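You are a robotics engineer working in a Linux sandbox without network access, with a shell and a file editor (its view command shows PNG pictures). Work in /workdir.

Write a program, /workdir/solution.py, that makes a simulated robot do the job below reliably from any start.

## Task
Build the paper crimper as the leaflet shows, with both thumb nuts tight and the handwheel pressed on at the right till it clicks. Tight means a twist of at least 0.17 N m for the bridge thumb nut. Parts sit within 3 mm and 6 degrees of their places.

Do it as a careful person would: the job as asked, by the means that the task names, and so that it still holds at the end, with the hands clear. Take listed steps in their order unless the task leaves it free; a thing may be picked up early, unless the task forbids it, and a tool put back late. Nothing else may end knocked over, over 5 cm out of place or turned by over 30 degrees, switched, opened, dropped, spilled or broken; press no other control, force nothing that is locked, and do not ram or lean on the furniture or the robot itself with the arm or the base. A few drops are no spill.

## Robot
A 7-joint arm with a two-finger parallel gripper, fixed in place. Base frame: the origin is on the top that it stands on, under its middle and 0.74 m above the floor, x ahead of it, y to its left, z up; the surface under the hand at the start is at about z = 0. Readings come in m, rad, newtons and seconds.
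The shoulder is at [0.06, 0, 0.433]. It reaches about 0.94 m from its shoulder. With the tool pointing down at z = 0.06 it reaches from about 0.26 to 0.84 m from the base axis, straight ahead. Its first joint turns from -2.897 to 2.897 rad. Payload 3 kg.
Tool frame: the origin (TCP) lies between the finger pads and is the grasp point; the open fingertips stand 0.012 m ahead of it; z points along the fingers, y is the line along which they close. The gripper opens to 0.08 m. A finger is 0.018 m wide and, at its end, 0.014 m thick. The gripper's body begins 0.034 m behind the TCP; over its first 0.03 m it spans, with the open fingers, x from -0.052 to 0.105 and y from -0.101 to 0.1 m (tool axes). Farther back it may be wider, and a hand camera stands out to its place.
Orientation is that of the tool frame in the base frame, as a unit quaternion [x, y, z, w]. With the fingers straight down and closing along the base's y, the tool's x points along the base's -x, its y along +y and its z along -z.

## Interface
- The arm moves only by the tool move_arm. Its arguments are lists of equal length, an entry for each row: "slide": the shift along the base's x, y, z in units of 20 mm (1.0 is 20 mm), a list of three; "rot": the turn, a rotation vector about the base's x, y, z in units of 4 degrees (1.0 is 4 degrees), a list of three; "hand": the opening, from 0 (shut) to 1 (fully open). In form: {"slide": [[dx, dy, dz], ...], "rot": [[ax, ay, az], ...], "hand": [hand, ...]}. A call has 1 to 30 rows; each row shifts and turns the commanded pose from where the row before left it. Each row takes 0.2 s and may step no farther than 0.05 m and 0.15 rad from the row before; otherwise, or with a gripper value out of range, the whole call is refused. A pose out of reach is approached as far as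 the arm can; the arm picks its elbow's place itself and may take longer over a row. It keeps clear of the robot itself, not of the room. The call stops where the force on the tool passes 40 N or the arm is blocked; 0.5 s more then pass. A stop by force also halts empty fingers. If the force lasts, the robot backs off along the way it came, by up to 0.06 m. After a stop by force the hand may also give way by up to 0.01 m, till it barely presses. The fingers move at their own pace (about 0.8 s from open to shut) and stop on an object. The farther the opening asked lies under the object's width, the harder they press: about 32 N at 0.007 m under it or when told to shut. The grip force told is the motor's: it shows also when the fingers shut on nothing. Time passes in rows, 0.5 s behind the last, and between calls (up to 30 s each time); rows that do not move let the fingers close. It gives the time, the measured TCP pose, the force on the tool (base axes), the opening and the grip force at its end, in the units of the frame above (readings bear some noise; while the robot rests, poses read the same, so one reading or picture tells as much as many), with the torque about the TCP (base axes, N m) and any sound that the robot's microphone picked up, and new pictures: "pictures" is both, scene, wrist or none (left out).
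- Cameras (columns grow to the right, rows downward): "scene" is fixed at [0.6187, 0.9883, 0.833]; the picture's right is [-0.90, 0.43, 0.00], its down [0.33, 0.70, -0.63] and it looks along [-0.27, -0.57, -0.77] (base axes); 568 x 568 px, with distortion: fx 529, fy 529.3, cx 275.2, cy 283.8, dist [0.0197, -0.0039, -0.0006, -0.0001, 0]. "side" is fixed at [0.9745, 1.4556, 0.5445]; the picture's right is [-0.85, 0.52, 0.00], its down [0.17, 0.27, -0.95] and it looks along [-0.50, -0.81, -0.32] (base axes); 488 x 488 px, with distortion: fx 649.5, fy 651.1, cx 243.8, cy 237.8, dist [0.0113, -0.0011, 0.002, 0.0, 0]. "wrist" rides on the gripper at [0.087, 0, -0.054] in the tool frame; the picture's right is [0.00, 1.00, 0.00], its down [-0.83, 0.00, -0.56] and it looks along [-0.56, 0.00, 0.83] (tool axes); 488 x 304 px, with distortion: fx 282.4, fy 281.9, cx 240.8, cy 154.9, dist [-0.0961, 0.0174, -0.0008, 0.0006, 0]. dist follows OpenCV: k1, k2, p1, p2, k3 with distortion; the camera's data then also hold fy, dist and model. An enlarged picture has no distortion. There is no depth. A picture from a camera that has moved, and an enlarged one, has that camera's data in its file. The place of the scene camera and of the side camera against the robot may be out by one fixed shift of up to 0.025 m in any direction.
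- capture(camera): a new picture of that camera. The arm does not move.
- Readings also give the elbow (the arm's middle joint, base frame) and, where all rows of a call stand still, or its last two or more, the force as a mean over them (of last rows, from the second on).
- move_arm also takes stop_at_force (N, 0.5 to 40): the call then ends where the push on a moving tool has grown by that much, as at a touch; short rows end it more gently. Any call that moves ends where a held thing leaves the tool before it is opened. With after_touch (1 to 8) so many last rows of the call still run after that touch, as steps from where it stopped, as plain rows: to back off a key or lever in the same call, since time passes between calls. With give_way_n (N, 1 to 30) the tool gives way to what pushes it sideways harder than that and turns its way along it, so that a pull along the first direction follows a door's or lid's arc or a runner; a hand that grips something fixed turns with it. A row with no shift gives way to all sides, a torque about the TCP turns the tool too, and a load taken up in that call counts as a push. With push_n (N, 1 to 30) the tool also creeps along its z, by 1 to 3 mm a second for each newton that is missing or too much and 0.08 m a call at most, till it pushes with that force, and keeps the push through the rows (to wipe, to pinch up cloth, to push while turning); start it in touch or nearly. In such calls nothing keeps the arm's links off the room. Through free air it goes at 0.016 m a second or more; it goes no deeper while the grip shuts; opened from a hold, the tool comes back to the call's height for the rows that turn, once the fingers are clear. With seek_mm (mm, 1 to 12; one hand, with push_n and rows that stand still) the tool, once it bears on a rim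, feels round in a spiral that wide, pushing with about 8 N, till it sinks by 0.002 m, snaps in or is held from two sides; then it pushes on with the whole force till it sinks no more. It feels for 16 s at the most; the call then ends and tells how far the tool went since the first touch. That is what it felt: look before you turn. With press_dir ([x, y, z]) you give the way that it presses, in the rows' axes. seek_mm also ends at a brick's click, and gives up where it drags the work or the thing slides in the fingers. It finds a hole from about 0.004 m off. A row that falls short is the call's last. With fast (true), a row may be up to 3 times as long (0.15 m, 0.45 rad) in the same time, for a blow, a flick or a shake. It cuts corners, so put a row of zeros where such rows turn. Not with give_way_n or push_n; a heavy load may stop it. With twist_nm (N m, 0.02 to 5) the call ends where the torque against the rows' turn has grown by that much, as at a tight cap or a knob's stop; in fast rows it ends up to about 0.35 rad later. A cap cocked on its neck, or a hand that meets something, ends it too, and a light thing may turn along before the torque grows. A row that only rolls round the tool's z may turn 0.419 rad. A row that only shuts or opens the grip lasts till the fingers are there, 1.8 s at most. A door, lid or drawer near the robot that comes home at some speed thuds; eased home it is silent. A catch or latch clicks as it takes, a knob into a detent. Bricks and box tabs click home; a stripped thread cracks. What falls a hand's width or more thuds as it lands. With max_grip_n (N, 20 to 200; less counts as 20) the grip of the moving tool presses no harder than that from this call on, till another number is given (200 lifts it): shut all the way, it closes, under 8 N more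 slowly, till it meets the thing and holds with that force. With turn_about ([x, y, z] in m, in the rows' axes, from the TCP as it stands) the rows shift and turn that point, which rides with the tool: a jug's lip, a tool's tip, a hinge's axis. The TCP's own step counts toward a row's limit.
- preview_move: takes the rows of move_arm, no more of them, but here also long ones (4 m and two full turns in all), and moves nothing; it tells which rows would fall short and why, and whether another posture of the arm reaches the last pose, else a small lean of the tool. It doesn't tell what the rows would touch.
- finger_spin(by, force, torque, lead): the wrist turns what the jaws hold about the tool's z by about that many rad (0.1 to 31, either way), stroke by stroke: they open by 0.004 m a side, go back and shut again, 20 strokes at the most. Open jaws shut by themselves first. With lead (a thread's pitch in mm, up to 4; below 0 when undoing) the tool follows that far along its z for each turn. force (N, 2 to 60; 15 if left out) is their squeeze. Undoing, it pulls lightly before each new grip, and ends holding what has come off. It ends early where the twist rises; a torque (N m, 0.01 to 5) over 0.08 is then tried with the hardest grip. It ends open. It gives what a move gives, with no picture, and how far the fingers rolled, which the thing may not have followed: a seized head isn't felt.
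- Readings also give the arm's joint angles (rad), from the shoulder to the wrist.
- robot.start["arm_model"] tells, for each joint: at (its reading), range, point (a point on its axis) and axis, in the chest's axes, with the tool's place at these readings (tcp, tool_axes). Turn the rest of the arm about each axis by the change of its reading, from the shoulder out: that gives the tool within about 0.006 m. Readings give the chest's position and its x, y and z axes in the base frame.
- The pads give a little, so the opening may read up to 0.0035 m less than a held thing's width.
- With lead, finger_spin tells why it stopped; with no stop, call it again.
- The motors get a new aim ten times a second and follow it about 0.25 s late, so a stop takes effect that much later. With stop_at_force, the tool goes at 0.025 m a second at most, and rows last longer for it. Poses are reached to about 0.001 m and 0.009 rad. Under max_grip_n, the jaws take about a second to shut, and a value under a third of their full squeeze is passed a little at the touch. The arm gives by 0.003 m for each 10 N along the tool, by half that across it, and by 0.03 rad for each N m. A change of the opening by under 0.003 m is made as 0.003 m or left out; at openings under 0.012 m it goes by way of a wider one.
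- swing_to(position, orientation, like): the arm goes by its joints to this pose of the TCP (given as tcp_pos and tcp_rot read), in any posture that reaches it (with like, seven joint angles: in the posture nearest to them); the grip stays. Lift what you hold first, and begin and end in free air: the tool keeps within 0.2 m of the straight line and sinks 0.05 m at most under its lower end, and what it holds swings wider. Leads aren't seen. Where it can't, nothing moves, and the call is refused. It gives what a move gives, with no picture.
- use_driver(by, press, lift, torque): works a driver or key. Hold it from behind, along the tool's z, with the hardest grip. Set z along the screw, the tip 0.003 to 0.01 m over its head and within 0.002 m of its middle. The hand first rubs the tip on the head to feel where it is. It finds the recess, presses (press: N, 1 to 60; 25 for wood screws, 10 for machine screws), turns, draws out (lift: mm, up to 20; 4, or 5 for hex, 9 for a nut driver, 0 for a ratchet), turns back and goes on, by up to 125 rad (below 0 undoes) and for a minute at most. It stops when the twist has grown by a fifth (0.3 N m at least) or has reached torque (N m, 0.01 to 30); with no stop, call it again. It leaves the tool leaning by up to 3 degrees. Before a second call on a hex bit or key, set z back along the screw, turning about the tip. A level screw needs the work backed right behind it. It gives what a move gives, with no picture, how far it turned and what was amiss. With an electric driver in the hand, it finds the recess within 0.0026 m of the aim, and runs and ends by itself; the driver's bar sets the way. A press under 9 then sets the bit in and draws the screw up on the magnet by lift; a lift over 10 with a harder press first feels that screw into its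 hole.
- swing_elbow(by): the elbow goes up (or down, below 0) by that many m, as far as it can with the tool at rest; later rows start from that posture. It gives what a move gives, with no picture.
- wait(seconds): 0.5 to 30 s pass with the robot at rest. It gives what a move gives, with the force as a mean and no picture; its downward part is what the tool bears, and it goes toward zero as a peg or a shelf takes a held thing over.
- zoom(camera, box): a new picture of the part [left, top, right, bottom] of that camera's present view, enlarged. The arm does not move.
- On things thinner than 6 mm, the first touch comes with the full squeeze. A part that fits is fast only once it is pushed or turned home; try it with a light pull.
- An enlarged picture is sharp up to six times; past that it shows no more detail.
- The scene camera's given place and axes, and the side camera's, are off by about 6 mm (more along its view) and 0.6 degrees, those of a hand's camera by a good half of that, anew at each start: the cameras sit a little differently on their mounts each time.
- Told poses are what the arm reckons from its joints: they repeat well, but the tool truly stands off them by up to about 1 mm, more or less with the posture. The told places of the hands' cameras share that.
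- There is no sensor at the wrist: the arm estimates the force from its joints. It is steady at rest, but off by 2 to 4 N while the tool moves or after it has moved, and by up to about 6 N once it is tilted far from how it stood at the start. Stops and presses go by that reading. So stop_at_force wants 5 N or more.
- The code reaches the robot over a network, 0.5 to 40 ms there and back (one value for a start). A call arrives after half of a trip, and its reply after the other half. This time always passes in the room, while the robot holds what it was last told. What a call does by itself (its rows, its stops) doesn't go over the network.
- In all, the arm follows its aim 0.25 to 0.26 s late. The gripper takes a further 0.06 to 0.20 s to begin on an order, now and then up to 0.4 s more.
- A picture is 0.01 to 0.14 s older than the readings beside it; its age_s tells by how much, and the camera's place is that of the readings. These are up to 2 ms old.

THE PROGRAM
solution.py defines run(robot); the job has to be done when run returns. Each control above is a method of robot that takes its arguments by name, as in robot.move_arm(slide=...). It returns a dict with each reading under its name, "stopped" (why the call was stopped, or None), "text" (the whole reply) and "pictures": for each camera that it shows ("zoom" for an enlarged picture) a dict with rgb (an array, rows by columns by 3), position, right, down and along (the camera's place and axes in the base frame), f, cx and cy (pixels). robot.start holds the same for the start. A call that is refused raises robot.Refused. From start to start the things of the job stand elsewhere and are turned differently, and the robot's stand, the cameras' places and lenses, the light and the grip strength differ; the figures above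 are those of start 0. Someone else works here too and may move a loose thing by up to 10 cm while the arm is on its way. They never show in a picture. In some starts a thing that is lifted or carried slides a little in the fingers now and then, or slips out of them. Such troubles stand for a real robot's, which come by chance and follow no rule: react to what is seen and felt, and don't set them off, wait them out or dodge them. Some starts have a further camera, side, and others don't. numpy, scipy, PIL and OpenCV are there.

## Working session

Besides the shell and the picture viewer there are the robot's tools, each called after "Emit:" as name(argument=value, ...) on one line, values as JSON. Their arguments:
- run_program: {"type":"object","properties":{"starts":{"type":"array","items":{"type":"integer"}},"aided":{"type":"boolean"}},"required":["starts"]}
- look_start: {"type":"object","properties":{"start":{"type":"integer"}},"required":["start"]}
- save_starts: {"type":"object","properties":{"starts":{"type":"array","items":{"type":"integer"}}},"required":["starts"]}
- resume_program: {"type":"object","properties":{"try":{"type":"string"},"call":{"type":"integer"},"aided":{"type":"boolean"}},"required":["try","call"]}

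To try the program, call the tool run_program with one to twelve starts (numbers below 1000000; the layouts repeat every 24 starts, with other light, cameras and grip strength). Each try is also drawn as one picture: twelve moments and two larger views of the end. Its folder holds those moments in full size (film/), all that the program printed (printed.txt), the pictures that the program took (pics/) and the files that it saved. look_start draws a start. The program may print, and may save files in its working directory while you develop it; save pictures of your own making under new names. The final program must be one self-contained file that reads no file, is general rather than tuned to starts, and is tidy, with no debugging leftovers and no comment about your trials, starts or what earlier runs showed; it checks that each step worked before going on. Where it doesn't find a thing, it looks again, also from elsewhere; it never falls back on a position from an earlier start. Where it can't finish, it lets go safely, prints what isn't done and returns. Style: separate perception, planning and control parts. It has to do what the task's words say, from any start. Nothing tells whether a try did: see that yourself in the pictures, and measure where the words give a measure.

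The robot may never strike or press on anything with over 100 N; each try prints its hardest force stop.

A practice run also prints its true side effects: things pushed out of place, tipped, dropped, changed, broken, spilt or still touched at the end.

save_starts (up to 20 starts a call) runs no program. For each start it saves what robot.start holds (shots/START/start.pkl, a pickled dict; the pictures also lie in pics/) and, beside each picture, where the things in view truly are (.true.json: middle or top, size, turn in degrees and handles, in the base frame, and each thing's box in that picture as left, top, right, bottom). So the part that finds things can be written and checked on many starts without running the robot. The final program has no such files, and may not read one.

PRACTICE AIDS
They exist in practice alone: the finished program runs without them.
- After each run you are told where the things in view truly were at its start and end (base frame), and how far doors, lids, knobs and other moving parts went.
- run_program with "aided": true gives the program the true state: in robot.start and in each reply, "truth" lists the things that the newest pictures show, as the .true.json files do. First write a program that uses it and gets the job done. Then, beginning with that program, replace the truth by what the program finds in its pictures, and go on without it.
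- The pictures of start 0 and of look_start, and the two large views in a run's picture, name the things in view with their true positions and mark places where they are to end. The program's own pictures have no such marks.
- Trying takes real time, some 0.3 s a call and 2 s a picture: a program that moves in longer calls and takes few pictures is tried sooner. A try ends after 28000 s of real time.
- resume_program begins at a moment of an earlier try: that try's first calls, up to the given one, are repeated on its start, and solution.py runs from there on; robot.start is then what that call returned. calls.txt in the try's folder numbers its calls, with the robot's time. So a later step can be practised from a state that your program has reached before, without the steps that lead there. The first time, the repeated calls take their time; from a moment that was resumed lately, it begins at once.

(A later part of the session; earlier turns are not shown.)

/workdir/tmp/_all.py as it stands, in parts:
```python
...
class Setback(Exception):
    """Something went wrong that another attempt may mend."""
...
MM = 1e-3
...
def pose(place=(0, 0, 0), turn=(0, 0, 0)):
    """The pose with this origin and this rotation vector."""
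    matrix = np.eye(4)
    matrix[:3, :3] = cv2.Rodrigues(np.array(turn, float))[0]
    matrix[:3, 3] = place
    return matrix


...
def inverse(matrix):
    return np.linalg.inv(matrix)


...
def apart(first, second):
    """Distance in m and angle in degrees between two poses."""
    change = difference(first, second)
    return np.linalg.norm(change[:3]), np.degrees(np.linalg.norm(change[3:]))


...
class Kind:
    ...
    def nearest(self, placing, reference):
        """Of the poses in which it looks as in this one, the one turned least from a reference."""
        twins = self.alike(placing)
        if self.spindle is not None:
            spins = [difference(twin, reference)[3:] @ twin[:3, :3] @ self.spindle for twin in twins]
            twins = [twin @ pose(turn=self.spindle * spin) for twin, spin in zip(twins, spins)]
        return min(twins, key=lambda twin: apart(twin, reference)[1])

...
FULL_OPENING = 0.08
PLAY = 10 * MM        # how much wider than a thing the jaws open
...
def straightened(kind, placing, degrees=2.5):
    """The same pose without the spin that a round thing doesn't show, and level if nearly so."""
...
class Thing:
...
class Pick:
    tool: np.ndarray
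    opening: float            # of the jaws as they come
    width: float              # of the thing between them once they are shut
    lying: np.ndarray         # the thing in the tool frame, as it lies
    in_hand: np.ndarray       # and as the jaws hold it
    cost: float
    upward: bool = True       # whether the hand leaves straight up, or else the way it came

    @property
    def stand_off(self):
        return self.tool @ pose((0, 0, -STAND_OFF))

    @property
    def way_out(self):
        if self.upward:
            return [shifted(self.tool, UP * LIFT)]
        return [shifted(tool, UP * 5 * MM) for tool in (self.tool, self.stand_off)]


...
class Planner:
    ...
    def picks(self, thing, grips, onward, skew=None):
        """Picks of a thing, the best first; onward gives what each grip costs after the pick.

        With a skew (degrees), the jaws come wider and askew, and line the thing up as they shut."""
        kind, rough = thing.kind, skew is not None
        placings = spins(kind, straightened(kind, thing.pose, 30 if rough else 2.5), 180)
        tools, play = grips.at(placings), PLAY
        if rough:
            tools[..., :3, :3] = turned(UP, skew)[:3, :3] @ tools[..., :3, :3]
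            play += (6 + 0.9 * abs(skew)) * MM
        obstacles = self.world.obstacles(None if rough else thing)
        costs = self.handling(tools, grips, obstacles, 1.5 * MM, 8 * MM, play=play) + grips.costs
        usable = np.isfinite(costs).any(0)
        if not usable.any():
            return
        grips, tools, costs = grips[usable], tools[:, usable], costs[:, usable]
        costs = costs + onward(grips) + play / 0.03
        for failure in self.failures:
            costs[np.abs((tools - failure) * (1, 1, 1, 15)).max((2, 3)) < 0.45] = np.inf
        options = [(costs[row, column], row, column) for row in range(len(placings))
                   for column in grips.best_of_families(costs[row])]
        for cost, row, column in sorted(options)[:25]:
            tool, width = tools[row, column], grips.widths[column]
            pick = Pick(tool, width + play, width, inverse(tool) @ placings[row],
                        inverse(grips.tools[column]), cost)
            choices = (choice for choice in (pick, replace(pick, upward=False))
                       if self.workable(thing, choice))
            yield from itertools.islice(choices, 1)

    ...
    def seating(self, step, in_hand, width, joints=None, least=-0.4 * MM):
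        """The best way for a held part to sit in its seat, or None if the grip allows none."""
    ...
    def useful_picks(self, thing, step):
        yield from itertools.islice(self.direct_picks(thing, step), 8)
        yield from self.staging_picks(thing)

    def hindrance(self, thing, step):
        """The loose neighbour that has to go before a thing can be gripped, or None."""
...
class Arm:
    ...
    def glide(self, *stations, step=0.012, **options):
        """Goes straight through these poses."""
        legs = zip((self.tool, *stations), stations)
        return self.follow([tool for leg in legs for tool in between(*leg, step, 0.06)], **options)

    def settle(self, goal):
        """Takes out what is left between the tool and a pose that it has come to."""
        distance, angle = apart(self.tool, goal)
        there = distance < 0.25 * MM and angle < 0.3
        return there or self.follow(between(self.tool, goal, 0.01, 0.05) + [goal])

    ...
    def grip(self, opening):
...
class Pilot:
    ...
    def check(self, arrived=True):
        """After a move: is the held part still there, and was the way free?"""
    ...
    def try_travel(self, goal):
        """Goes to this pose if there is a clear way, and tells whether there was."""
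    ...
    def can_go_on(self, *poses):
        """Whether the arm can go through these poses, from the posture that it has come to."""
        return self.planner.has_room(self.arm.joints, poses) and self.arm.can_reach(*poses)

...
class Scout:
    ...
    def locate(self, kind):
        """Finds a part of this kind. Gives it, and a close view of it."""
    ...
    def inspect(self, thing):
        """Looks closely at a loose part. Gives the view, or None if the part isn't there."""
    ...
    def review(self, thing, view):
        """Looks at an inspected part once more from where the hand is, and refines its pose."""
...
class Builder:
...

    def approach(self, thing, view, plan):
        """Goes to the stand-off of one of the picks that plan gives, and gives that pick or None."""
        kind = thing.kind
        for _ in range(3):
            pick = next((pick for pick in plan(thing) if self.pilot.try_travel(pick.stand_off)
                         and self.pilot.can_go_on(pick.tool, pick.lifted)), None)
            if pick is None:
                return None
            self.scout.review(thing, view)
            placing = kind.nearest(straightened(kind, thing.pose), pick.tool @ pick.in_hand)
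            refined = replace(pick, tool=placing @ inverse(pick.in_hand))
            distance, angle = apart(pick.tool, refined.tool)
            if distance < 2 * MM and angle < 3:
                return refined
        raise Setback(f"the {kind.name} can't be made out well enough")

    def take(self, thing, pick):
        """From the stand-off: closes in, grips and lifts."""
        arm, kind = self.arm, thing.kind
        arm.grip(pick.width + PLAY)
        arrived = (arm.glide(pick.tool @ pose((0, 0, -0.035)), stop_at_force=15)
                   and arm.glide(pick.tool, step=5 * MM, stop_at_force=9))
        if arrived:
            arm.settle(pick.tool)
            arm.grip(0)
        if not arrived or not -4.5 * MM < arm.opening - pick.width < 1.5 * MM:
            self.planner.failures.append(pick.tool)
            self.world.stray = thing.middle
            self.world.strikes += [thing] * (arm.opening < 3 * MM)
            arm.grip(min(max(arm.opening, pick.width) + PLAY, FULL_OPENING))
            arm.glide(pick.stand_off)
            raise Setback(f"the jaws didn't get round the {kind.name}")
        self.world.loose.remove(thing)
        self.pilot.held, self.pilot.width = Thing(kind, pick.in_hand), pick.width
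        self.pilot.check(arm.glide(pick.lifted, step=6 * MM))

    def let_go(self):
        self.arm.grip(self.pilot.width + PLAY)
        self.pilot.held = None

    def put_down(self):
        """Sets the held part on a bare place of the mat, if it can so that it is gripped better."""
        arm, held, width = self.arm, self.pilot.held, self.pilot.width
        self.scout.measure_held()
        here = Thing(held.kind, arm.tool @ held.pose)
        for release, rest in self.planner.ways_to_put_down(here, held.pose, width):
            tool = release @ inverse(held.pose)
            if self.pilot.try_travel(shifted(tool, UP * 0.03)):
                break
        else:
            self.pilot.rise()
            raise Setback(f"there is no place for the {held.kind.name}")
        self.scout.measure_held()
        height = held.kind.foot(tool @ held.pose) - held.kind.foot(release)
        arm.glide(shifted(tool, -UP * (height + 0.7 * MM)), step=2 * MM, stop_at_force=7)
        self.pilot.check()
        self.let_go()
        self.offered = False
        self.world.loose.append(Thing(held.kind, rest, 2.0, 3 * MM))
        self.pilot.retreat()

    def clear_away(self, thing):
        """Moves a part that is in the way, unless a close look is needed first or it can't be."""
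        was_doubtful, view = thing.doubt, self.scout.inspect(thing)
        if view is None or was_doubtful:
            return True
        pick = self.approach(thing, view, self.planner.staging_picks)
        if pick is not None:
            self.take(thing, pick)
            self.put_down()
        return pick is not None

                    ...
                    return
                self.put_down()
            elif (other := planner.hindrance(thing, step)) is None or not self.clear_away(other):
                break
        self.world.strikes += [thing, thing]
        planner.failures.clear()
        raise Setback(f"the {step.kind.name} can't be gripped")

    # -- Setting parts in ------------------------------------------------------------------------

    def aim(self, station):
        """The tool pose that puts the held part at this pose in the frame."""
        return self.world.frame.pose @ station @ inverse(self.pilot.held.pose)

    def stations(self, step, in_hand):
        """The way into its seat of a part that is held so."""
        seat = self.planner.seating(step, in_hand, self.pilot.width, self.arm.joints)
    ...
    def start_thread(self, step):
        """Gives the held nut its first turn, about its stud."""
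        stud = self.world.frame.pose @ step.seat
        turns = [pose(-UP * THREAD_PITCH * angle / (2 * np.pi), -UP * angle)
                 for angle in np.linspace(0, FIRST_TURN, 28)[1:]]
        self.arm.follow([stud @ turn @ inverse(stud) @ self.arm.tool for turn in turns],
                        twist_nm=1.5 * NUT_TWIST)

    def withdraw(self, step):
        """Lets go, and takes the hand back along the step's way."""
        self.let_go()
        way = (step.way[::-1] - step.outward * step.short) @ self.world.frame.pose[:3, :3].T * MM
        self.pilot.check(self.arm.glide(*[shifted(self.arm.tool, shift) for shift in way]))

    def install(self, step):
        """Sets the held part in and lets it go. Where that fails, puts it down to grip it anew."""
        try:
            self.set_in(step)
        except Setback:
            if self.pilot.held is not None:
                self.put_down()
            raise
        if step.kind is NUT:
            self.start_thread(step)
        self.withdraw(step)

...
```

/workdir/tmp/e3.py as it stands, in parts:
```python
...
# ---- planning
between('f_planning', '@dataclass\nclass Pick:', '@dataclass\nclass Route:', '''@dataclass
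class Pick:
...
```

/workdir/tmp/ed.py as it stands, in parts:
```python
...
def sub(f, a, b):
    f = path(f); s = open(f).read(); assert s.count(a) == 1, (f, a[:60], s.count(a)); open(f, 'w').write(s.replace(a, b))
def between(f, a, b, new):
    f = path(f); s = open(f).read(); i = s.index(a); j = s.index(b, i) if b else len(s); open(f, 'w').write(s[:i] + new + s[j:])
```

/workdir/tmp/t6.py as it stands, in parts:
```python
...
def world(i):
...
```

```bash
cd /workdir; cat src/d_search.py; cat dev/tail.py; cat build.sh; cat dt
```

```text
# ================================================================================================
# Perception: searching pictures for things
# ================================================================================================

def sweep(view, kind, placings, shifts, blockers=(), known=None):
    """Scores each placing at each shift by the edges and the colour that it would meet."""
    maps, colour = view.edge_maps, view.colours[kind.colour]
    if known is not None:
        maps, colour = np.where(known, 0.15, maps), np.where(known, 0.4, colour)
    maps = np.pad(maps, ((0, 0), (1, 1), (1, 1)), constant_values=0.1)
    scores = np.zeros((len(placings), len(shifts)))
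    for row, placing in enumerate(placings):
        points, _, normals = view.samples(kind.shape, placing, blockers)
        if len(points) < 20:
            continue
        chosen = np.linspace(0, len(points) - 1, min(len(points), 110)).astype(int)
        channels = np.rint(np.arctan2(*normals[chosen].T[::-1]) * 8 / np.pi).astype(int) % 8
        pixels = view.project(points[chosen] + shifts[:, None])[0]
        pixels = np.clip(np.rint(pixels) + 1, 0, view.size + 1).astype(int)
        members = np.eye(8)[channels]
        counts = members.sum(0)
        means = maps[channels, pixels[..., 1], pixels[..., 0]] @ members / np.maximum(counts, 1)
        edges = np.exp(np.log(means + 0.05) @ (counts ** 0.7) / (counts ** 0.7).sum())
        filling = carry(placing, kind.shape.filling)
        filling = filling[unhidden(filling, view.eye, blockers)]
        tint = view.read(colour, view.project(filling + shifts[:, None])[0])
        scores[row] = edges * (0.2 + tint.sum(1) / max(len(filling), 1))
    return scores


def search_step(kind):
    return float(np.clip(kind.shape.radius / 9, 1.8 * MM, 4.5 * MM))


def lying(kind, up, yaw, floor):
    """The pose of a kind that rests on a level floor with its middle over the origin."""
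    tipping = pose(turn=(np.pi, 0, 0)) if up[2] < -0.99 else pose(
        turn=unit(np.cross(up, UP)) * np.arccos(np.clip(up[2], -1, 1)))
    placing = turned(UP, yaw) @ tipping
    middle = carry(placing, kind.shape.middle)
    return shifted(placing, (-middle[0], -middle[1], floor + kind.depth(up)))


def ways_to_lie(kind, rests, floor):
    placings = []
    for up in rests:
        span = 180 if any(np.allclose(twin[:3, :3] @ up, up) for twin in kind.twins) else 360
        count = np.radians(span) * kind.shape.radius / (1.6 * search_step(kind))
        if kind.spindle is not None and abs(kind.spindle @ up) > 0.9:
            count = 1
        level = floor + (kind.stand / 2 if up is kind.rests[0] else 0)
        placings += [lying(kind, up, yaw, level)
                     for yaw in np.linspace(0, span, int(np.ceil(count)), endpoint=False)]
    return placings


def straightened(kind, placing, degrees=2.5):
    """The same pose without the spin that a round thing doesn't show, and level if nearly so."""
    if kind.spindle is not None:
        across = np.cross(UP, placing[:3, :3] @ kind.spindle)
        if np.linalg.norm(across) > 0.07:
            across = placing[:3, :3].T @ across * (1 if kind.spindle[0] else -1)
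            placing = placing @ pose(turn=kind.spindle * np.arctan2(
                np.cross(AXIS_Y, across) @ kind.spindle, across[1]))
    up = placing[:3, :3] @ np.round(placing[2, :3])
    if up[2] / max(np.linalg.norm(up), 1e-9) > np.cos(np.radians(degrees)) and np.linalg.norm(up) < 1.1:
        placing = about_middle(kind, placing, np.cross(up, UP))
    return placing


def best_guesses(kind, candidates, places):
    """From scored poses, the best few orientations at each of the best few places."""
    groups = []
    for _, placing in sorted(candidates, key=lambda candidate: -candidate[0]):
        middle = carry(placing, kind.shape.middle)
        group = next((group for group in groups if np.linalg.norm(
            carry(group[0], kind.shape.middle) - middle) < 0.8 * kind.shape.radius), None)
        if group is None:
            groups += [[placing]] if len(groups) < places else []
        elif len(group) < 4 and all(kind.mismatch(placing, other)[1] > 28 for other in group):
            group.append(placing)
    return groups


def promising(view, kind, spots, known):
    """The spots that have the kind's colour, with edges of crossing directions around them."""
    size = max(int(kind.shape.radius / view.pixel_size(spots.mean(0))), 3)
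    pixels = view.project(spots)[0]
    tint = view.read(cv2.blur(view.colours[kind.colour] * ~known, (size, size)), pixels)
    busy = np.array([view.read(cv2.blur(edges * ~known, (2 * size, 2 * size)), pixels)
                     for edges in view.edge_maps])
    crossing = np.minimum(busy, np.maximum(np.roll(busy, 3, 0), np.roll(busy, 4, 0))).max(0)
    merit = ramp(tint, 0.12, 0.45) * crossing
    best = np.argsort(-merit)[:7000]
    return spots[best[merit[best] > 0.001]]


def search(view, kind, spots, blockers=(), places=1, floor=MAT_TOP, rests=None):
    """Fits of a kind that lies with its middle near one of the spots, the best first."""
    step = search_step(kind)
    placings = ways_to_lie(kind, rests or kind.rests, floor)
    height = carry(placings[0], kind.shape.middle)[2]
    spots = np.column_stack([spots, np.full(len(spots), height)])
    spots = spots[view.shows(view.project(spots)[0], 0)]
    if not len(spots):
        return []
    view = view.cropped(spots, kind.shape.radius + 0.02)
    coarse = view.shrunk(2.2 * view.pixel_size(spots.mean(0)) / step)
    known = np.zeros(coarse.rgb.shape[:2], bool)
    for body, placing in blockers if floor == MAT_TOP else ():
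        known |= cv2.dilate(coarse.outline(body, placing), None) > 0
    spots = promising(coarse, kind, spots, known)
    cell = 0.3 * np.linalg.norm(view.eye - spots.mean(0)) if len(spots) else 1
    cells = np.floor((spots - spots.min(0, initial=9)) / cell) @ (1, 1000, 0)
    candidates = []
    for number in np.unique(cells):
        group = spots[cells == number] * (1, 1, 0)
        centre = group.mean(0)
        here = [shifted(placing, centre) for placing in placings]
        scores = sweep(coarse, kind, here, group - centre, known=known)
        best = scores.argmax(0)
        for column in np.argsort(-scores.max(0))[:150]:
            candidates.append((scores[best[column], column], shifted(placings[best[column]], group[column])))
        for row, column in enumerate(scores.argmax(1)):
            candidates.append((scores[row, column], shifted(placings[row], group[column])))
    prior = stiffness((15, 15, 4), (5, 5, 20))
    groups = [[fit([view], kind, guess, prior, blockers, slack=1.5 * step) for guess in group]
              for group in best_guesses(kind, candidates, places)]
    fits = [max(group, key=lambda found: found.quality + 0.1 * (kind.tilt(found.pose) < 25))
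            for group in groups]
    return sorted(fits, key=lambda found: -found.quality)


def refit(views, kind, placings, shifts, prior, blockers):
    """The best fit that starts from the first placing, or from another placing and a shift."""
    middle = carry(placings[0], kind.shape.middle)
    step = max(search_step(kind) / 2, 1.2 * MM)
    views = [view.cropped(carry(placings[0], kind.shape.corners), 0.03) for view in views]
    scores = sum(sweep(view.shrunk(2.2 * view.pixel_size(middle) / step), kind, placings, shifts, blockers)
                 for view in views)
    guesses = [placings[0]]
    for row, column in zip(*np.unravel_index(np.argsort(-scores, axis=None)[:200], scores.shape)):
        guess = shifted(placings[row], shifts[column])
        if len(guesses) < 6 and not any(kind.matches(guess, other) for other in guesses):
            guesses.append(guess)
    fits = [fit(views, kind, guess, prior, blockers, slack=1.5 * step) for guess in guesses]
    return max(fits, key=lambda found: found.quality + 0.02 * (found is fits[0]))


def about_middle(kind, placing, turn):
    middle = carry(placing, kind.shape.middle)
    return pose(middle, turn) @ pose(-middle) @ placing


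def refit_loose(views, kind, guess, floors, blockers):
    """The fit of a thing near the guess: at rest on one of the floors, unless it is clearly not."""
    angle = min(12, 0.25 / kind.shape.radius)
    turns = [(0, 0, 0)] + [np.radians(angle) * count * axis
                           for axis in np.eye(3) for count in (1, -1, 2.3, -2.3)]
    placings = [about_middle(kind, guess, turn) for turn in turns]
    steps = spread(6 * MM, 1.5 * MM)
    free = refit(views, kind, placings, grid(steps, steps, steps), stiffness((9, 9, 4), (6, 6, 15)), blockers)
    level = straightened(kind, free.pose, 15)
    ray = carry(level, kind.shape.middle) - views[-1].eye
    rises = kind.foot(level) - np.array(floors)
    resting = [fit(views, kind, shifted(level, -rise * ray / min(ray[2], -0.05)),
                   stiffness((3, 3, 0.2), (0.2, 0.2, 5)), blockers) for rise in rises]
    sunk = kind.foot(free.pose) < min(floors) - 3 * MM
    return max(resting + [free] * (not sunk), key=lambda found: found.quality - 0.07 * (found is free))


def reversals(views, kind, found, floors, blockers):
    """The fit of a thing turned end for end, if it is of a kind that looks much the same so."""
    waist = at_mm(*kind.waist)
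    guess = found.pose @ waist @ HALF_TURN @ inverse(waist)
    return [refit_loose(views, kind, guess, floors, blockers)] if kind in (DRIVE_ROLLER, WHEEL) else []


def refit_perched(view, kind, guess, blockers):
    """The fit of a thing that lies on something else: nearer than it seemed, and perhaps askew."""
    level = straightened(kind, guess, 45)
    middle = carry(level, kind.shape.middle)
    ray = (view.eye - middle) / max(view.eye[2] - middle[2], 0.12)
    turns = grid(spread(30, 15), spread(30, 15), spread(8, 8))
    if kind.spindle is not None:
        turns = turns[turns @ kind.spindle == 0]
    turns = np.radians(turns) @ level[:3, :3].T
    step = search_step(kind)
    steps = spread(0.4 * kind.shape.radius + step, step / 1.5)
    shifts = grid(steps, steps, [0]) @ view.camera[:3, :3].T
    coarse = view.shrunk(2.2 * view.pixel_size(middle) / step)
    fits = []
    for rise in np.arange(0, 0.11 - middle[2], 0.012):
        placings = [shifted(about_middle(kind, level, turn), rise * ray) for turn in turns]
        scores = sweep(coarse, kind, placings, shifts)
        for row in np.argsort(-scores.max(1))[:2]:
            start = shifted(placings[row], shifts[scores[row].argmax()])
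            fits.append(fit([view], kind, start, stiffness((9, 9, 9), (9, 9, 9)), blockers,
                            slack=1.5 * step))
    return best_of(kind, fits)


def identify(view, kind, guess, floors, blockers):
    """The fit of a thing that lies near the guess, whichever way up and whichever way round."""
    spots, guesses = spots_around(carry(guess, kind.shape.middle), 0.022, kind), [guess]
    for up in kind.rests:
        guesses += [found.pose for found in search(view, kind, spots, blockers, rests=[up])
                    if not any(kind.matches(found.pose, other) for other in guesses)]
    fits = [refit_loose([view], kind, placing, floors, blockers) for placing in guesses]
    found = best_of(kind, fits)
    if found.quality > 0.25 and found.quality * found.seen < 0.72:
        perched = refit_perched(view, kind, found.pose, blockers)
        if perched.quality * perched.seen > max(found.quality * found.seen + 0.12, 0.58):
            found = perched
    return best_of(kind, [found, *reversals([view], kind, found, floors, blockers)])


def refit_held(view, kind, tool, in_hand, blockers):
    """The fit of a held thing, which may have sagged between the pads, or been pushed along them.

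    One picture tells little of depth, so a shift other than downward needs strong evidence."""
    placings = [tool @ turned(AXIS_Y, pitch) @ in_hand for pitch in sorted(spread(28, 4), key=abs)]
    steps = spread(14 * MM, MM)
    closing = tool[:3, 1]
    level = unit(np.cross(UP, closing))
    axes = from_axes(tool[:3, 3], level, closing, np.cross(level, closing))
    still = fit([view], kind, placings[0], stiffness((0.15, 0.6, 0.3), (0.5, 0.5, 0.5), axes), blockers)
    sagged = refit([view], kind, placings, np.outer(steps, axes[:3, 2]),
                   stiffness((0.15, 0.6, 3), (0.7, 3, 0.7), axes), blockers)
    pushed = refit([view], kind, placings, grid(steps, [0], steps) @ axes[:3, :3].T,
                   stiffness((2, 0.6, 2), (0.7, 3, 0.7), axes), blockers)
    return max([(still, 0), (sagged, 0.06), (pushed, 0.2)], key=lambda pair: pair[0].quality - pair[1])[0]


def refit_frame(view, kind, guess, prior, blockers, slack):
    first = fit([view], kind, guess, prior, blockers, slack=slack)
    return fit([view], kind, first.pose, prior, blockers, guess, 1.2 * MM)


def catch_frame(view, guess, blockers):
    """The fit of the bare frame in the picture of a camera that isn't calibrated yet."""
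    placings = [guess @ turned(UP, yaw) for yaw in (0, -3, 3)]
    steps = spread(0.02, 2 * MM)
    shifts = grid(steps, steps, [0]) @ view.camera[:3, :3].T
    rough = refit([view], FRAME, placings, shifts, stiffness((8, 8, 8), (0.7, 0.7, 2)), blockers)
    return refit_frame(view, FRAME, rough.pose, stiffness((8, 8, 8), (2, 2, 2)), blockers, 2.5 * MM)


def refit_seated(view, step, frame, blockers):
    """The fit of a part that is in its seat, or on the last stretch of its way there."""
    way = frame[:3, :3] @ step.way[-1] * MM
    shifts = np.linspace(0 * way, way, int(np.linalg.norm(way) / MM))
    seat, prior = frame @ step.seat, stiffness((1, 1, 2), (2, 2, 2), frame)
    short = refit([view], step.kind, [seat], shifts, prior, blockers)
    home = fit([view], step.kind, seat, stiffness((0.5, 0.5, 0.3), (1, 1, 1), frame), blockers)
    return short if short.quality > home.quality + 0.12 else home


def calibrate(sightings, things, camera_prior, wobble):
    """A camera's correction and the things' poses that explain best what it has seen.

    sightings are (view, number of the thing, fit), things are (pose, prior), and wobble is how
    much, in m and rad, the camera's told pose errs from one picture to the next."""
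    weight = block_diag(camera_prior, *[prior for _, prior in things])
    pull = np.zeros(len(weight))
    for view, number, found in sightings:
        axes, arm = view.camera[:3, :3], found.pose[:3, 3] - view.eye
        lever = np.block([[axes, np.cross(axes.T, arm).T], [np.zeros((3, 3)), axes]])
        doubt = inverse(found.weight + np.eye(6)) + lever @ np.diag(np.repeat(wobble, 3) ** 2) @ lever.T
        rates = np.zeros((6, len(weight)))
        rates[:, :6] = -lever
        rates[:, 6 * number + 6:6 * number + 12] = np.eye(6)
        weight += rates.T @ inverse(doubt) @ rates
        pull += rates.T @ inverse(doubt) @ difference(things[number][0], found.pose)
    correction, *changes = np.linalg.solve(weight, pull).reshape(-1, 6)
    poses = [nudged(placing, change) for (placing, _), change in zip(things, changes)]
    return pose(correction[:3], correction[3:]), poses


def calibrate_on_frame(shots, frame):
    """The wrist camera's correction and the frame's pose, from views and their blockers."""
    fits = [catch_frame(view, frame, blockers) for view, blockers in shots]
    for again in (True, False):
        enough = max(0.5, 0.85 * max(found.support for found in fits))
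        sightings = [(view, 0, found) for (view, _), found in zip(shots, fits) if found.support > enough]
        if len(sightings) < 3:
            raise Setback("the frame isn't seen from enough sides")
        correction, (placing,) = calibrate(sightings, [(frame, stiffness((20, 20, 1), (0.2, 0.2, 5)))],
                                           stiffness((3, 3, 3), (0.5, 0.5, 0.5)), (0.3 * MM, 1e-3))
        for number, (view, blockers) in enumerate(shots * again):
            expected = view.camera @ inverse(view.camera @ correction) @ placing
            found = refit_frame(view, FRAME, expected, stiffness((4, 4, 4), (1, 1, 1)), blockers, 2 * MM)
            fits[number] = max(fits[number], found, key=lambda found: found.support)
    return correction, placing


def spots_around(place, radius, kind):
    steps = spread(radius, search_step(kind))
    offsets = grid(steps, steps)
    return place[:2] + offsets[np.linalg.norm(offsets, axis=1) <= radius]


def spots_on(mat, margin, step):
    """Places on the mat and within a margin around it."""
    local = grid(spread(MAT_HALF[0] + margin, step), spread(MAT_HALF[1] + margin, step), [0])
    return carry(mat, local)[:, :2]


def find_mat(view):
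    pixels = np.argwhere(blue_mask(view.rgb))[:, ::-1]
    if len(pixels) < 3000:
        return None
    centre, sides, angle = cv2.minAreaRect(view.ground(pixels, MAT_TOP)[:, :2].astype(np.float32))
    guess = pose((*centre, 0)) @ turned(UP, angle + 90 * (sides[1] > sides[0]))
    return fit([view], MAT, guess, stiffness((50, 50, 0.02), (0.01, 0.01, 5)), slack=0.04).pose


def find_leaflet(view, mat):
    """The leaflet's pose beside one of the mat's long sides, or None."""
    pink = cv2.GaussianBlur(view.colours["pink"], (0, 0), 0.005 / view.pixel_size(mat[:3, 3]))
    around = np.array([(0, 0), (0, 0.05), (-0.05, 0.015), (0.05, 0.015)])
    spots = LEAFLET_PATCHES[:, None] + around
    spots = carry(LEAFLET_FACE, np.concatenate([spots, np.zeros((*spots.shape[:2], 1))], axis=2))
    shifts = grid(spread(0.3, 0.007), 0.33 + spread(0.17, 0.007), [0])
    best = (2.5, None)
    for side, yaw in itertools.product((mat, mat @ HALF_TURN), spread(36, 3)):
        points = carry(side, carry(turned(UP, yaw), spots) + shifts[:, None, None])
        values = view.read(pink, view.project(points)[0])
        scores = (values[..., 0] - values[..., 1:].mean(2)).sum(1)
        if scores.max() > best[0]:
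            best = scores.max(), side @ pose(shifts[scores.argmax()]) @ turned(UP, yaw)
    return best[1]


def refit_leaflet(view, guess):
    """The pose near a guess that puts the leaflet's lines on lines in the picture, or None."""
    grooves = cv2.morphologyEx(logarithm(view.rgb).mean(2), cv2.MORPH_BLACKHAT, np.ones((5, 5)))
    grooves = cv2.GaussianBlur(ramp(grooves, 0.03, 0.1), (0, 0), 0.7)
    for step, turn in ((3 * MM, 1), (0.7 * MM, 0.2)):
        shifts, options = grid(spread(9 * step, step), spread(9 * step, step), [0]), []
        for placing in (guess @ turned(UP, yaw) for yaw in spread(6 * turn, turn)):
            pixels = view.project(carry(placing @ LEAFLET_FACE, LEAFLET_LINES) + shifts[:, None])[0]
            shown = np.maximum(view.shows(pixels, 0).sum(1), 0.3 * len(LEAFLET_LINES))
            scores = view.read(grooves, pixels).sum(1) / shown
            options.append((scores.max(), shifted(placing, shifts[scores.argmax()])))
        score, guess = max(options, key=lambda option: option[0])
    return guess if score > 0.45 else None



# ---------------- DEV ONLY ----------------
import pickle, time, sys, os, traceback
KN = {k.name: k for k in PART_KINDS + [FRAME, MAT, LEAFLET]}; LEAFLET_BODY = LEAFLET.shape
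class _Pick(pickle.Pickler):
    def persistent_id(s, o):
        if isinstance(o, Kind): return ('k', o.name) if KN[o.name] is o else ('a', next(n for n in range(12) if assembly(n) is o))
        if isinstance(o, Step): return ('s', STEPS.index(o))
        if isinstance(o, Spy): return ('r', 0)
        if isinstance(o, type) and o.__name__ in globals() and globals()[o.__name__] is o: return ('c', o.__name__)
        if isinstance(o, Body):
            for n, k in KN.items():
                if k.shape is o: return ('b', n)
            for n, v in globals().items():
                if v is o: return ('c', n)
            return ('as', next(n for n in range(12) if assembly(n).shape is o))
    def reducer_override(s, o):
        if isinstance(o, View): return View, (o.rgb, o.camera, o.focal, o.centre, o.mat_colour)
        return NotImplemented
class _Unpick(pickle.Unpickler):
    def persistent_load(s, p):
        return {'k': lambda n: KN[n], 's': lambda i: STEPS[i], 'r': lambda _: SPY[0], 'c': lambda n: globals()[n], 'b': lambda n: KN[n].shape, 'a': assembly, 'as': lambda n: assembly(n).shape}[p[0]](p[1])
def dump(o, f):
    with open(f, 'wb') as h: _Pick(h).dump(o)
def undump(f):
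    with open(f, 'rb') as h: return _Unpick(h).load()
SPY = [None]; SW = []; FITS = []
class Spy:
    def __init__(s, r): s.r = r; s.start = r.start; s.Refused = r.Refused; s.n = 0; s.log = []; s.truth = r.start.get('truth'); s.t = 0; s.q = np.array(r.start['joint angles'])
    def __getattr__(s, name):
        def call(**kw):
            s.n += 1
            try: o = getattr(s.r, name)(**kw)
            except s.Refused as e:
                print(f'  #{s.n} REFUSED {name} {e}'); s.log.append((name, kw, str(e))); raise
            s.log.append((name, kw, {k: v for k, v in o.items() if k != 'pictures'}))
            if o.get('truth'): s.truth = o['truth']
            if name == 'swing_to': SW.append((round(o['time_s'] - s.t, 1), round(np.abs(np.array(o['joint angles']) - s.q).max(), 2), round(np.abs(np.array(o['joint angles']) - kw['like']).max(), 2)))
            s.t = o.get('time_s', s.t); s.q = np.array(o.get('joint angles', s.q))
            extra = [l for l in o['text'].split('\n') if not any(l.strip().startswith(k) for k in ('time_s', 'tcp_', 'ft_', 'gripper_w', 'grasp_f', 'joint', 'elbow', 'chest', 'mean force', 'every row', 'hardest', 'stops so far', 'joints allow', 'stopped'))]
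            if name not in ('zoom', 'capture') and (extra or o['stopped']):
                print(f"  #{s.n} {name} {({k: v for k, v in kw.items() if k not in ('slide', 'rot', 'hand', 'pictures', 'position', 'like', 'orientation')})} z{o.get('tcp_pos', [0]*3)[2]} f{o.get('ft_force')} w{o.get('gripper_width')} {('tz%s q7 %s' % (o['ft_torque'][2], o['joint angles'][6])) if 'twist_nm' in kw else ''} {str(o['stopped']).replace('stopped in ', '')[:42]} {' '.join(extra)[:300]}")
            return o
        return call
def _wrap_fit(name):
    f = globals()[name]
    def g(*a, **k):
        t0 = time.time(); r = f(*a, **k)
        views = a[0] if isinstance(a[0], list) else [a[0]]
        kind = a[1].kind if name == 'refit_seated' else a[1]
        ref = a[2] @ a[1].seat if name == 'refit_seated' else a[2] @ a[3] if name == 'refit_held' else a[2]
        axes = a[2] if name in ('refit_held', 'refit_seated') else np.eye(4)
        d = difference(ref, r.pose); d[:3] = carry(r.pose, kind.shape.middle) - carry(ref, kind.shape.middle)
        d = np.r_[d[:3] @ axes[:3, :3] * 1e3, np.degrees(d[3:] @ axes[:3, :3])]
        print(f"  #{SPY[0].n} [{len(FITS)}] {name[6:]} {kind.name.split()[-1]} q{r.quality:.2f} (s{r.support:.2f} c{r.colour:.2f} v{r.seen:.2f} e{r.explained:.0f}) d{' '.join(f'{x:.1f}' for x in d)}" + (f" at {np.round(carry(r.pose, kind.shape.middle) * 1e3, 1)}" + f" up{np.round(r.pose[2, :3], 1)}" if name == 'refit_loose' else ''))
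        blockers = [x for x in a if isinstance(x, list) and x and isinstance(x[0], tuple)]
        FITS.append((name, views, kind, r.pose, blockers[0] if blockers else [], a))
        return r
    globals()[name] = g
IDS = []
_identify = identify
def identify(*a):
    r = _identify(*a); kind = a[1]; m = carry(r.pose, kind.shape.middle); tr = ''
    if SPY[0].truth:
        ts = [t for t in SPY[0].truth if kind.name.split()[-1] in t['name'].split()[-1] and kind.name.split()[-2:][0] in t['name']]
        if ts:
            t = min(ts, key=lambda t: np.linalg.norm(m - t['centre'])); tr = f"truth off {np.round((m - t['centre']) * 1e3)} tilt {t.get('tilt')} yaw {t.get('yaw')}"
    print(f"  #{SPY[0].n} ID{len(IDS)} {kind.name} q{r.quality:.2f} up{np.round(r.pose[2, :3], 1)} hd{heading(r.pose[:3, 0]):.0f} {tr}")
    IDS.append((a, r.pose, SPY[0].truth)); return r
def calib_report(b):
    sc = [1e3] * 3 + [57.3] * 3
    print('  calib wrist', np.round(difference(np.eye(4), b.eyes.corrections['wrist']) * sc, 2), 'scene', np.round(difference(np.eye(4), b.eyes.corrections['scene']) * sc, 1), 'frame', np.round(b.world.frame.middle * 1e3, 1), round(heading(b.world.frame.pose[:3, 0]), 1))
for _n in ('refit_frame', 'refit_loose', 'refit_held', 'refit_seated'): _wrap_fit(_n)
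def _wrap_method(name, show=lambda *a: ''):
    cls = Builder if hasattr(Builder, name) else Scout
    f = getattr(cls, name)
    def g(self, *a, **k):
        print(f"#{SPY[0].n} t{SPY[0].t:.0f} {name} {show(self, *a)}")
        if name == 'do' and a[0] is STEPS[0]: calib_report(self.scout)
        if name in ('do', 'tighten', 'enter'): dump((self, name, a), f'state_{SPY[0].n}.pkl')
        try: return f(self, *a, **k)
        except Setback: raise
        except Exception:
            if name in ('do', 'prepare', 'finish'): print(' ' + traceback.format_exc().replace('\n', '\n '))
            raise
    setattr(cls, name, g)
def desc(T): return f"p{np.degrees(np.arcsin(T[2,0])):.0f} r{np.degrees(np.arcsin(T[2,1])):.0f}"
_wrap_method('do', lambda s, st: f'===== {STEPS.index(st)} {st.kind.name}')
_wrap_method('take', lambda s, th, p, *r: f"{th.kind.name} {desc(p.tool)} w{p.width*1e3:.0f} {np.round(carry(p.in_hand, np.array(th.kind.waist) * MM)[::2] * 1e3)} c{p.cost:.1f}")
for _n in ('put_down', 'survey', 'confirm_frame', 'tighten', 'enter', 'prepare', 'finish'): _wrap_method(_n)
_run = run
def run(robot):
    SPY[0] = Spy(robot); t0 = time.time(); out = sys.stdout; sys.stdout = open('dev.txt', 'w', buffering=1)
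    try: DEV(SPY[0])
    except BaseException as e: print(' ' + traceback.format_exc().replace('\n', '\n ')); print('EXC', repr(e))
    print('calls', SPY[0].n, 'sim', SPY[0].t, 'cpu', round(time.process_time()), 'wall', round(time.time() - t0))
    sys.stdout.close(); sys.stdout = out
    print(''.join(l[:150] for l in open('dev.txt') if l[0] not in ' #')[-900:])
    pickle.dump(SW, open('sw.pkl', 'wb')); dump(FITS, 'fits.pkl'); dump(IDS, 'ids.pkl'); pickle.dump(SPY[0].log, open('log.pkl', 'wb'))
def DEV(robot): _run(robot)
def resumed(robot, path):
    b, name, a = undump(path); b.arm.read(robot.start); print('resumed', name); return b, name, a
#!/bin/bash
# build.sh [dev [extra.py]]
cd /workdir; cat src/[a-z]_*.py > solution.py
if [ "$1" = dev ]; then cat dev/tail.py >> solution.py; [ -n "$2" ] && cat "$2" >> solution.py; fi
python -m py_compile solution.py && wc -l solution.py
#!/bin/bash
# dt RUN START [width]
cut -c1-${3:-170} $(ls -d /workdir/runs/$(printf %03d $1)_start${2:-*} | tail -1)/dev.txt | grep -v "^     "
```

```bash
cd /workdir; cat tmp/hard.py; cat dev/rake.py; cat tmp/ed.py; cat tmp/dv.py; ls tries | tail -30; ls dev
```

```text
from dv import *
TR={12:(0,472,97),14:(285,296,46),17:(6,477,91),19:(-21,434,87),21:(457,33,3),9:(-35,-367,94)}
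def fixw(W,k):
    t=TR[k]; W.leaflet=Thing(LEAFLET,pose((t[0]*MM,t[1]*MM,0))@turned(UP,t[2]),doubt=4*MM); W.strikes=[]
def case(k):
    if k==9:
        b,_,(th,view)=undump('/workdir/dev/s35.pkl'); fixw(b.world,9); return b,b.world,b.planner,STEPS[0],th
    start,n,idn=CASES[k]
    b,_,a = state((41,start),n); W=b.world; step=a[0]; fixw(W,k)
    T=undump(rd((41,start))+'/ids.pkl')[idn][1] if k!=19 else pose((.2097,.1798,.0237))@turned(UP,90)
    th=min([t for t in W.loose if t.kind is step.kind], key=lambda t:np.linalg.norm(t.pose[:3,3]-T[:3,3]))
    th.pose=T; th.doubt=0
    if k==14: th.pose=shifted(straightened(th.kind,th.pose,10),UP*0.0017)
    return b,W,b.planner,step,th
CASES={12:(12,101,3),14:(14,371,16),17:(17,225,10),21:(21,158,5),19:(19,101,3)}
def desc2(T): return f"yaw{heading(T[:3,1]):.0f} p{np.degrees(np.arcsin(T[2,0])):.0f} r{np.degrees(np.arcsin(T[2,1])):.0f} at{np.round(T[:3,3]*1e3)}"
def dp(b,th,p):
    P=b.planner; W=b.world; h=hand_boxes(p.opening); g=h.gap(p.tool[None],W.obstacles(th),.02)[0]; gp=h.gap(p.tool[None],PLINTH_BOXES,.03)[0]
    r=P.route(b.arm.joints,p.stand_off,h); q=P.kinematics.solve(p.way_out[-1][None])[0][0]
    r2=P.route(q,pose((.45,0,.35))@POINTING_DOWN,h+th.kind.boxes.placed(p.in_hand))
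    return f"{desc2(p.tool)} w{p.width*1e3:.0f}/{p.opening*1e3:.0f} skew{apart(p.lying,p.in_hand)[1]:.0f} up{p.upward:d} c{p.cost:.1f} gap{g*1e3:.1f} plinth{gp*1e3:.1f} route {r is not None:d}{r2 is not None:d}"
if __name__=='__main__':
  for k in map(int,sys.argv[1:]):
    b,W,P,step,th=case(k)
    print('==',k,th.kind.name,np.round(th.middle*1e3),np.round(th.pose[2,:3],2))
    for name,f in (('useful',lambda:itertools.islice(P.useful_picks(th,step),4)),('free',lambda:P.freeing_picks(th)[:8])):
        t0=time.time(); L=list(f()); print(name,f'{time.time()-t0:.0f}s')
        with W.without([th]):
            for p in L: print('   ',dp(b,th,p))
def DEV(robot):
    b, _, (th, view) = resumed(robot, '/workdir/dev/s35.pkl'); arm = b.arm
    def tr(tag):
        robot.capture(camera='side')
        t = [t for t in robot.truth if 'silver drive' in t['name']]
        print(tag, 'tcp', np.round(arm.tool[:3, 3], 3), 'f', arm.force, str(arm.stopped)[:20], [(x['centre'], x['yaw'], x['tilt']) for x in t])
    T = shifted(turned(UP, YAW) @ POINTING_DOWN @ turned(AXIS_Y, PITCH), AT)
    arm.grip(OPEN)
    print(b.pilot.try_travel(shifted(T @ pose((0, 0, -0.04)), UP * 0.006)))
    arm.glide(T @ pose((0, 0, -0.015)), T, step=3 * MM, stop_at_force=8); tr('touch')
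    for k in range(2):
        ok = arm.glide(shifted(arm.tool, (0.04, 0, 0)), step=2 * MM, give_way_n=8); tr(f'drag{k}')
        if not ok: break
    arm.glide(arm.tool @ pose((0, 0, -0.04))); tr('up'); robot.wait(seconds=3); tr('wait'); robot.capture(camera='scene')
YAW, PITCH, AT, OPEN = 180, -40, (0.1565, -0.036, 0.045), 0.04
def path(f): return '/workdir/' + (f if '.' in f else f'src/{f}.py')
def sub(f, a, b):
    f = path(f); s = open(f).read(); assert s.count(a) == 1, (f, a[:60], s.count(a)); open(f, 'w').write(s.replace(a, b))
def between(f, a, b, new):
    f = path(f); s = open(f).read(); i = s.index(a); j = s.index(b, i) if b else len(s); open(f, 'w').write(s[:i] + new + s[j:])
import os; os.environ['OMP_NUM_THREADS']='1'; os.environ['OPENBLAS_NUM_THREADS']='1'
import glob,sys
from ld import draw,shot
from lg import mont
_src=''.join(open(f).read() for f in sorted(glob.glob('/workdir/src/[a-z]_*.py')))+open('/workdir/dev/tail.py').read()
open('/workdir/tmp/_all.py','w').write(_src); exec(compile(_src,'/workdir/tmp/_all.py','exec'))
def rd(r):
    if isinstance(r,tuple): return f"/workdir/runs/{r[0]:03d}_start{r[1]}"
    return sorted(glob.glob(f'/workdir/runs/{int(r):03d}_*' if str(r).isdigit() else f'/workdir/runs/*{r}'))[-1]
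def state(r,n=None):
    fs=sorted(glob.glob(rd(r)+'/state_*.pkl'),key=lambda f:int(f.split('_')[-1][:-4]))
    return undump(fs[-1] if n is None else rd(r)+f'/state_{n}.pkl')
def fits(r): return undump(rd(r)+'/fits.pkl')
def show(r,idx,cols=3,scale=1.0,gamma=.7):
    F=fits(r); ims=[]
    for i in idx:
        name,views,kind,T,B,a=F[i]; im=draw(views[-1],[(kind,T)],scale,gamma,B); cv2.putText(im,f'{i} {name[6:]}',(3,15),0,.5,(255,255,0)); ims.append(im)
    mont(ims,'a.png',cols)
if __name__=='__main__': show(sys.argv[1],list(map(int,sys.argv[2:])))
base.py
drop.py
e1.py
e2.py
e3.py
e4.py
e5.py
e6.py
fit0.py
kin.py
look.py
prep.py
r1.py
r2.py
rake.py
s35.pkl
scan.py
tail.py
x1.py
x9.py
x_nut.pyls: cannot access 'tries': No such file or directory
```

```bash
cd /workdir/tmp; cat > e.py <<'EOF'
from ed import *
sub('f_planning','''    lying: np.ndarray         # the thing in the tool frame, as it lies
    in_hand: np.ndarray       # and as the jaws hold it
''','''    in_hand: np.ndarray       # the thing in the tool frame, as the jaws hold it
''')
sub('f_planning','''            tool, width = tools[row, column], grips.widths[column]
            pick = Pick(tool, width + play, width, inverse(tool) @ placings[row],
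                        inverse(grips.tools[column]), cost)
''','''            width = grips.widths[column]
            pick = Pick(tools[row, column], min(width + play, FULL_OPENING), width,
                        inverse(grips.tools[column]), cost)
''')
between('i_job','    def approach(','    def put_down(','''    def approach(self, thing, view, plan):
        """Goes to the stand-off of one of the picks that plan gives. Gives that pick, or None."""
        kind = thing.kind
        for _ in range(3):
            pick = next((pick for pick in plan(thing) if self.pilot.try_travel(pick.stand_off)
                         and self.pilot.can_go_on(pick.tool, *pick.way_out)), None)
            if pick is None:
                return None
            planned = straightened(kind, thing.pose)
            self.scout.review(thing, view)
            change = kind.nearest(straightened(kind, thing.pose), planned) @ inverse(planned)
            distance, angle = apart(pick.tool, change @ pick.tool)
            if distance < 2 * MM and angle < 3:
                return replace(pick, tool=change @ pick.tool)
        raise Setback(f"the {kind.name} can't be made out well enough")

    def take(self, thing, pick):
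        """From the stand-off: closes in, grips and lifts."""
        arm, kind = self.arm, thing.kind
        arm.grip(pick.opening)
        arrived = (arm.glide(pick.tool @ pose((0, 0, -0.035)), stop_at_force=15)
                   and arm.glide(pick.tool, step=5 * MM, stop_at_force=9))
        if arrived:
            arm.settle(pick.tool)
            arm.grip(0)
        if not (arrived and pick.width - 4.5 * MM < arm.opening < pick.opening - PLAY + 1.5 * MM):
            self.planner.failures.append(pick.tool)
            self.world.stray = thing.middle
            self.world.strikes += [thing] * (arm.opening < 3 * MM)
            arm.grip(max(arm.opening + PLAY, pick.opening))
            arm.glide(pick.stand_off)
            raise Setback(f"the jaws didn't get round the {kind.name}")
        self.world.loose.remove(thing)
        self.pilot.held, self.pilot.width = Thing(kind, pick.in_hand), pick.width
        self.pilot.check(arm.glide(*pick.way_out, step=6 * MM))

    def let_go(self, width):
        self.arm.grip(width + PLAY)
        self.pilot.held = None

''')
sub('i_job','''        self.let_go()
        self.offered = False
''','''        self.let_go(max(width, arm.opening))
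        self.offered = False
''')
between('i_job','    def clear_away(','    # -- Setting parts in','''    def move_away(self, thing, view, plan):
        """Takes a part by one of the picks that plan gives, and puts it down elsewhere."""
        pick = self.approach(thing, view, plan)
        if pick is not None:
            self.take(thing, pick)
            self.put_down()
        return pick is not None

    def clear_away(self, thing):
        """Moves a part that is in the way, unless a close look is needed first or it can't be."""
        was_doubtful, view = thing.doubt, self.scout.inspect(thing)
        return view is None or was_doubtful or self.move_away(thing, view, self.planner.staging_picks)

    def free(self, thing, view, step):
        """Does something for a part that can't be gripped where it is. Tells whether it could."""
        other = self.planner.hindrance(thing, step)
        return (other is not None and self.clear_away(other)
                or self.move_away(thing, view, self.planner.freeing_picks))

    def fetch(self, step):
        """Gets the step's part into the jaws, with a grip that lets it go into its seat."""
        planner = self.planner
        for _ in range(6):
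            thing, view = self.scout.locate(step.kind)
            pick = self.approach(thing, view, lambda part: planner.useful_picks(part, step))
            if pick is not None:
                self.take(thing, pick)
                if planner.seating(step, pick.in_hand, pick.width, least=0.5 * MM) is not None:
                    return
                self.put_down()
            elif not self.free(thing, view, step):
                break
        self.world.strikes += [thing, thing]
        planner.failures.clear()
        raise Setback(f"the {step.kind.name} can't be gripped")

''')
sub('i_job','''        self.let_go()
        way = (step''','''        self.let_go(width)
        way = (step''')
sub('i_job','def withdraw(self, step):','def withdraw(self, step, width):')
sub('i_job','''            self.start_thread(step)
        self.withdraw(step)''','''            self.start_thread(step)
        self.withdraw(step, self.pilot.width)''')
EOF
python e.py; grep -n "pilot.width\|let_go\|withdraw" ../src/*.py
```

```text
../src/i_job.py:56:        self.pilot.held, self.pilot.width = Thing(kind, pick.in_hand), pick.width
../src/i_job.py:59:    def let_go(self, width):
../src/i_job.py:65:        arm, held, width = self.arm, self.pilot.held, self.pilot.width
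../src/i_job.py:79:        self.let_go(max(width, arm.opening))
../src/i_job.py:128:        seat = self.planner.seating(step, in_hand, self.pilot.width, self.arm.joints)
../src/i_job.py:215:    def withdraw(self, step, width):
../src/i_job.py:217:        self.let_go(width)
../src/i_job.py:231:        self.withdraw(step, self.pilot.width)
../src/i_job.py:246:        self.pilot.width = NUT.widths[1] * MM
../src/i_job.py:247:        self.let_go()
../src/i_job.py:255:            self.withdraw(step)
```

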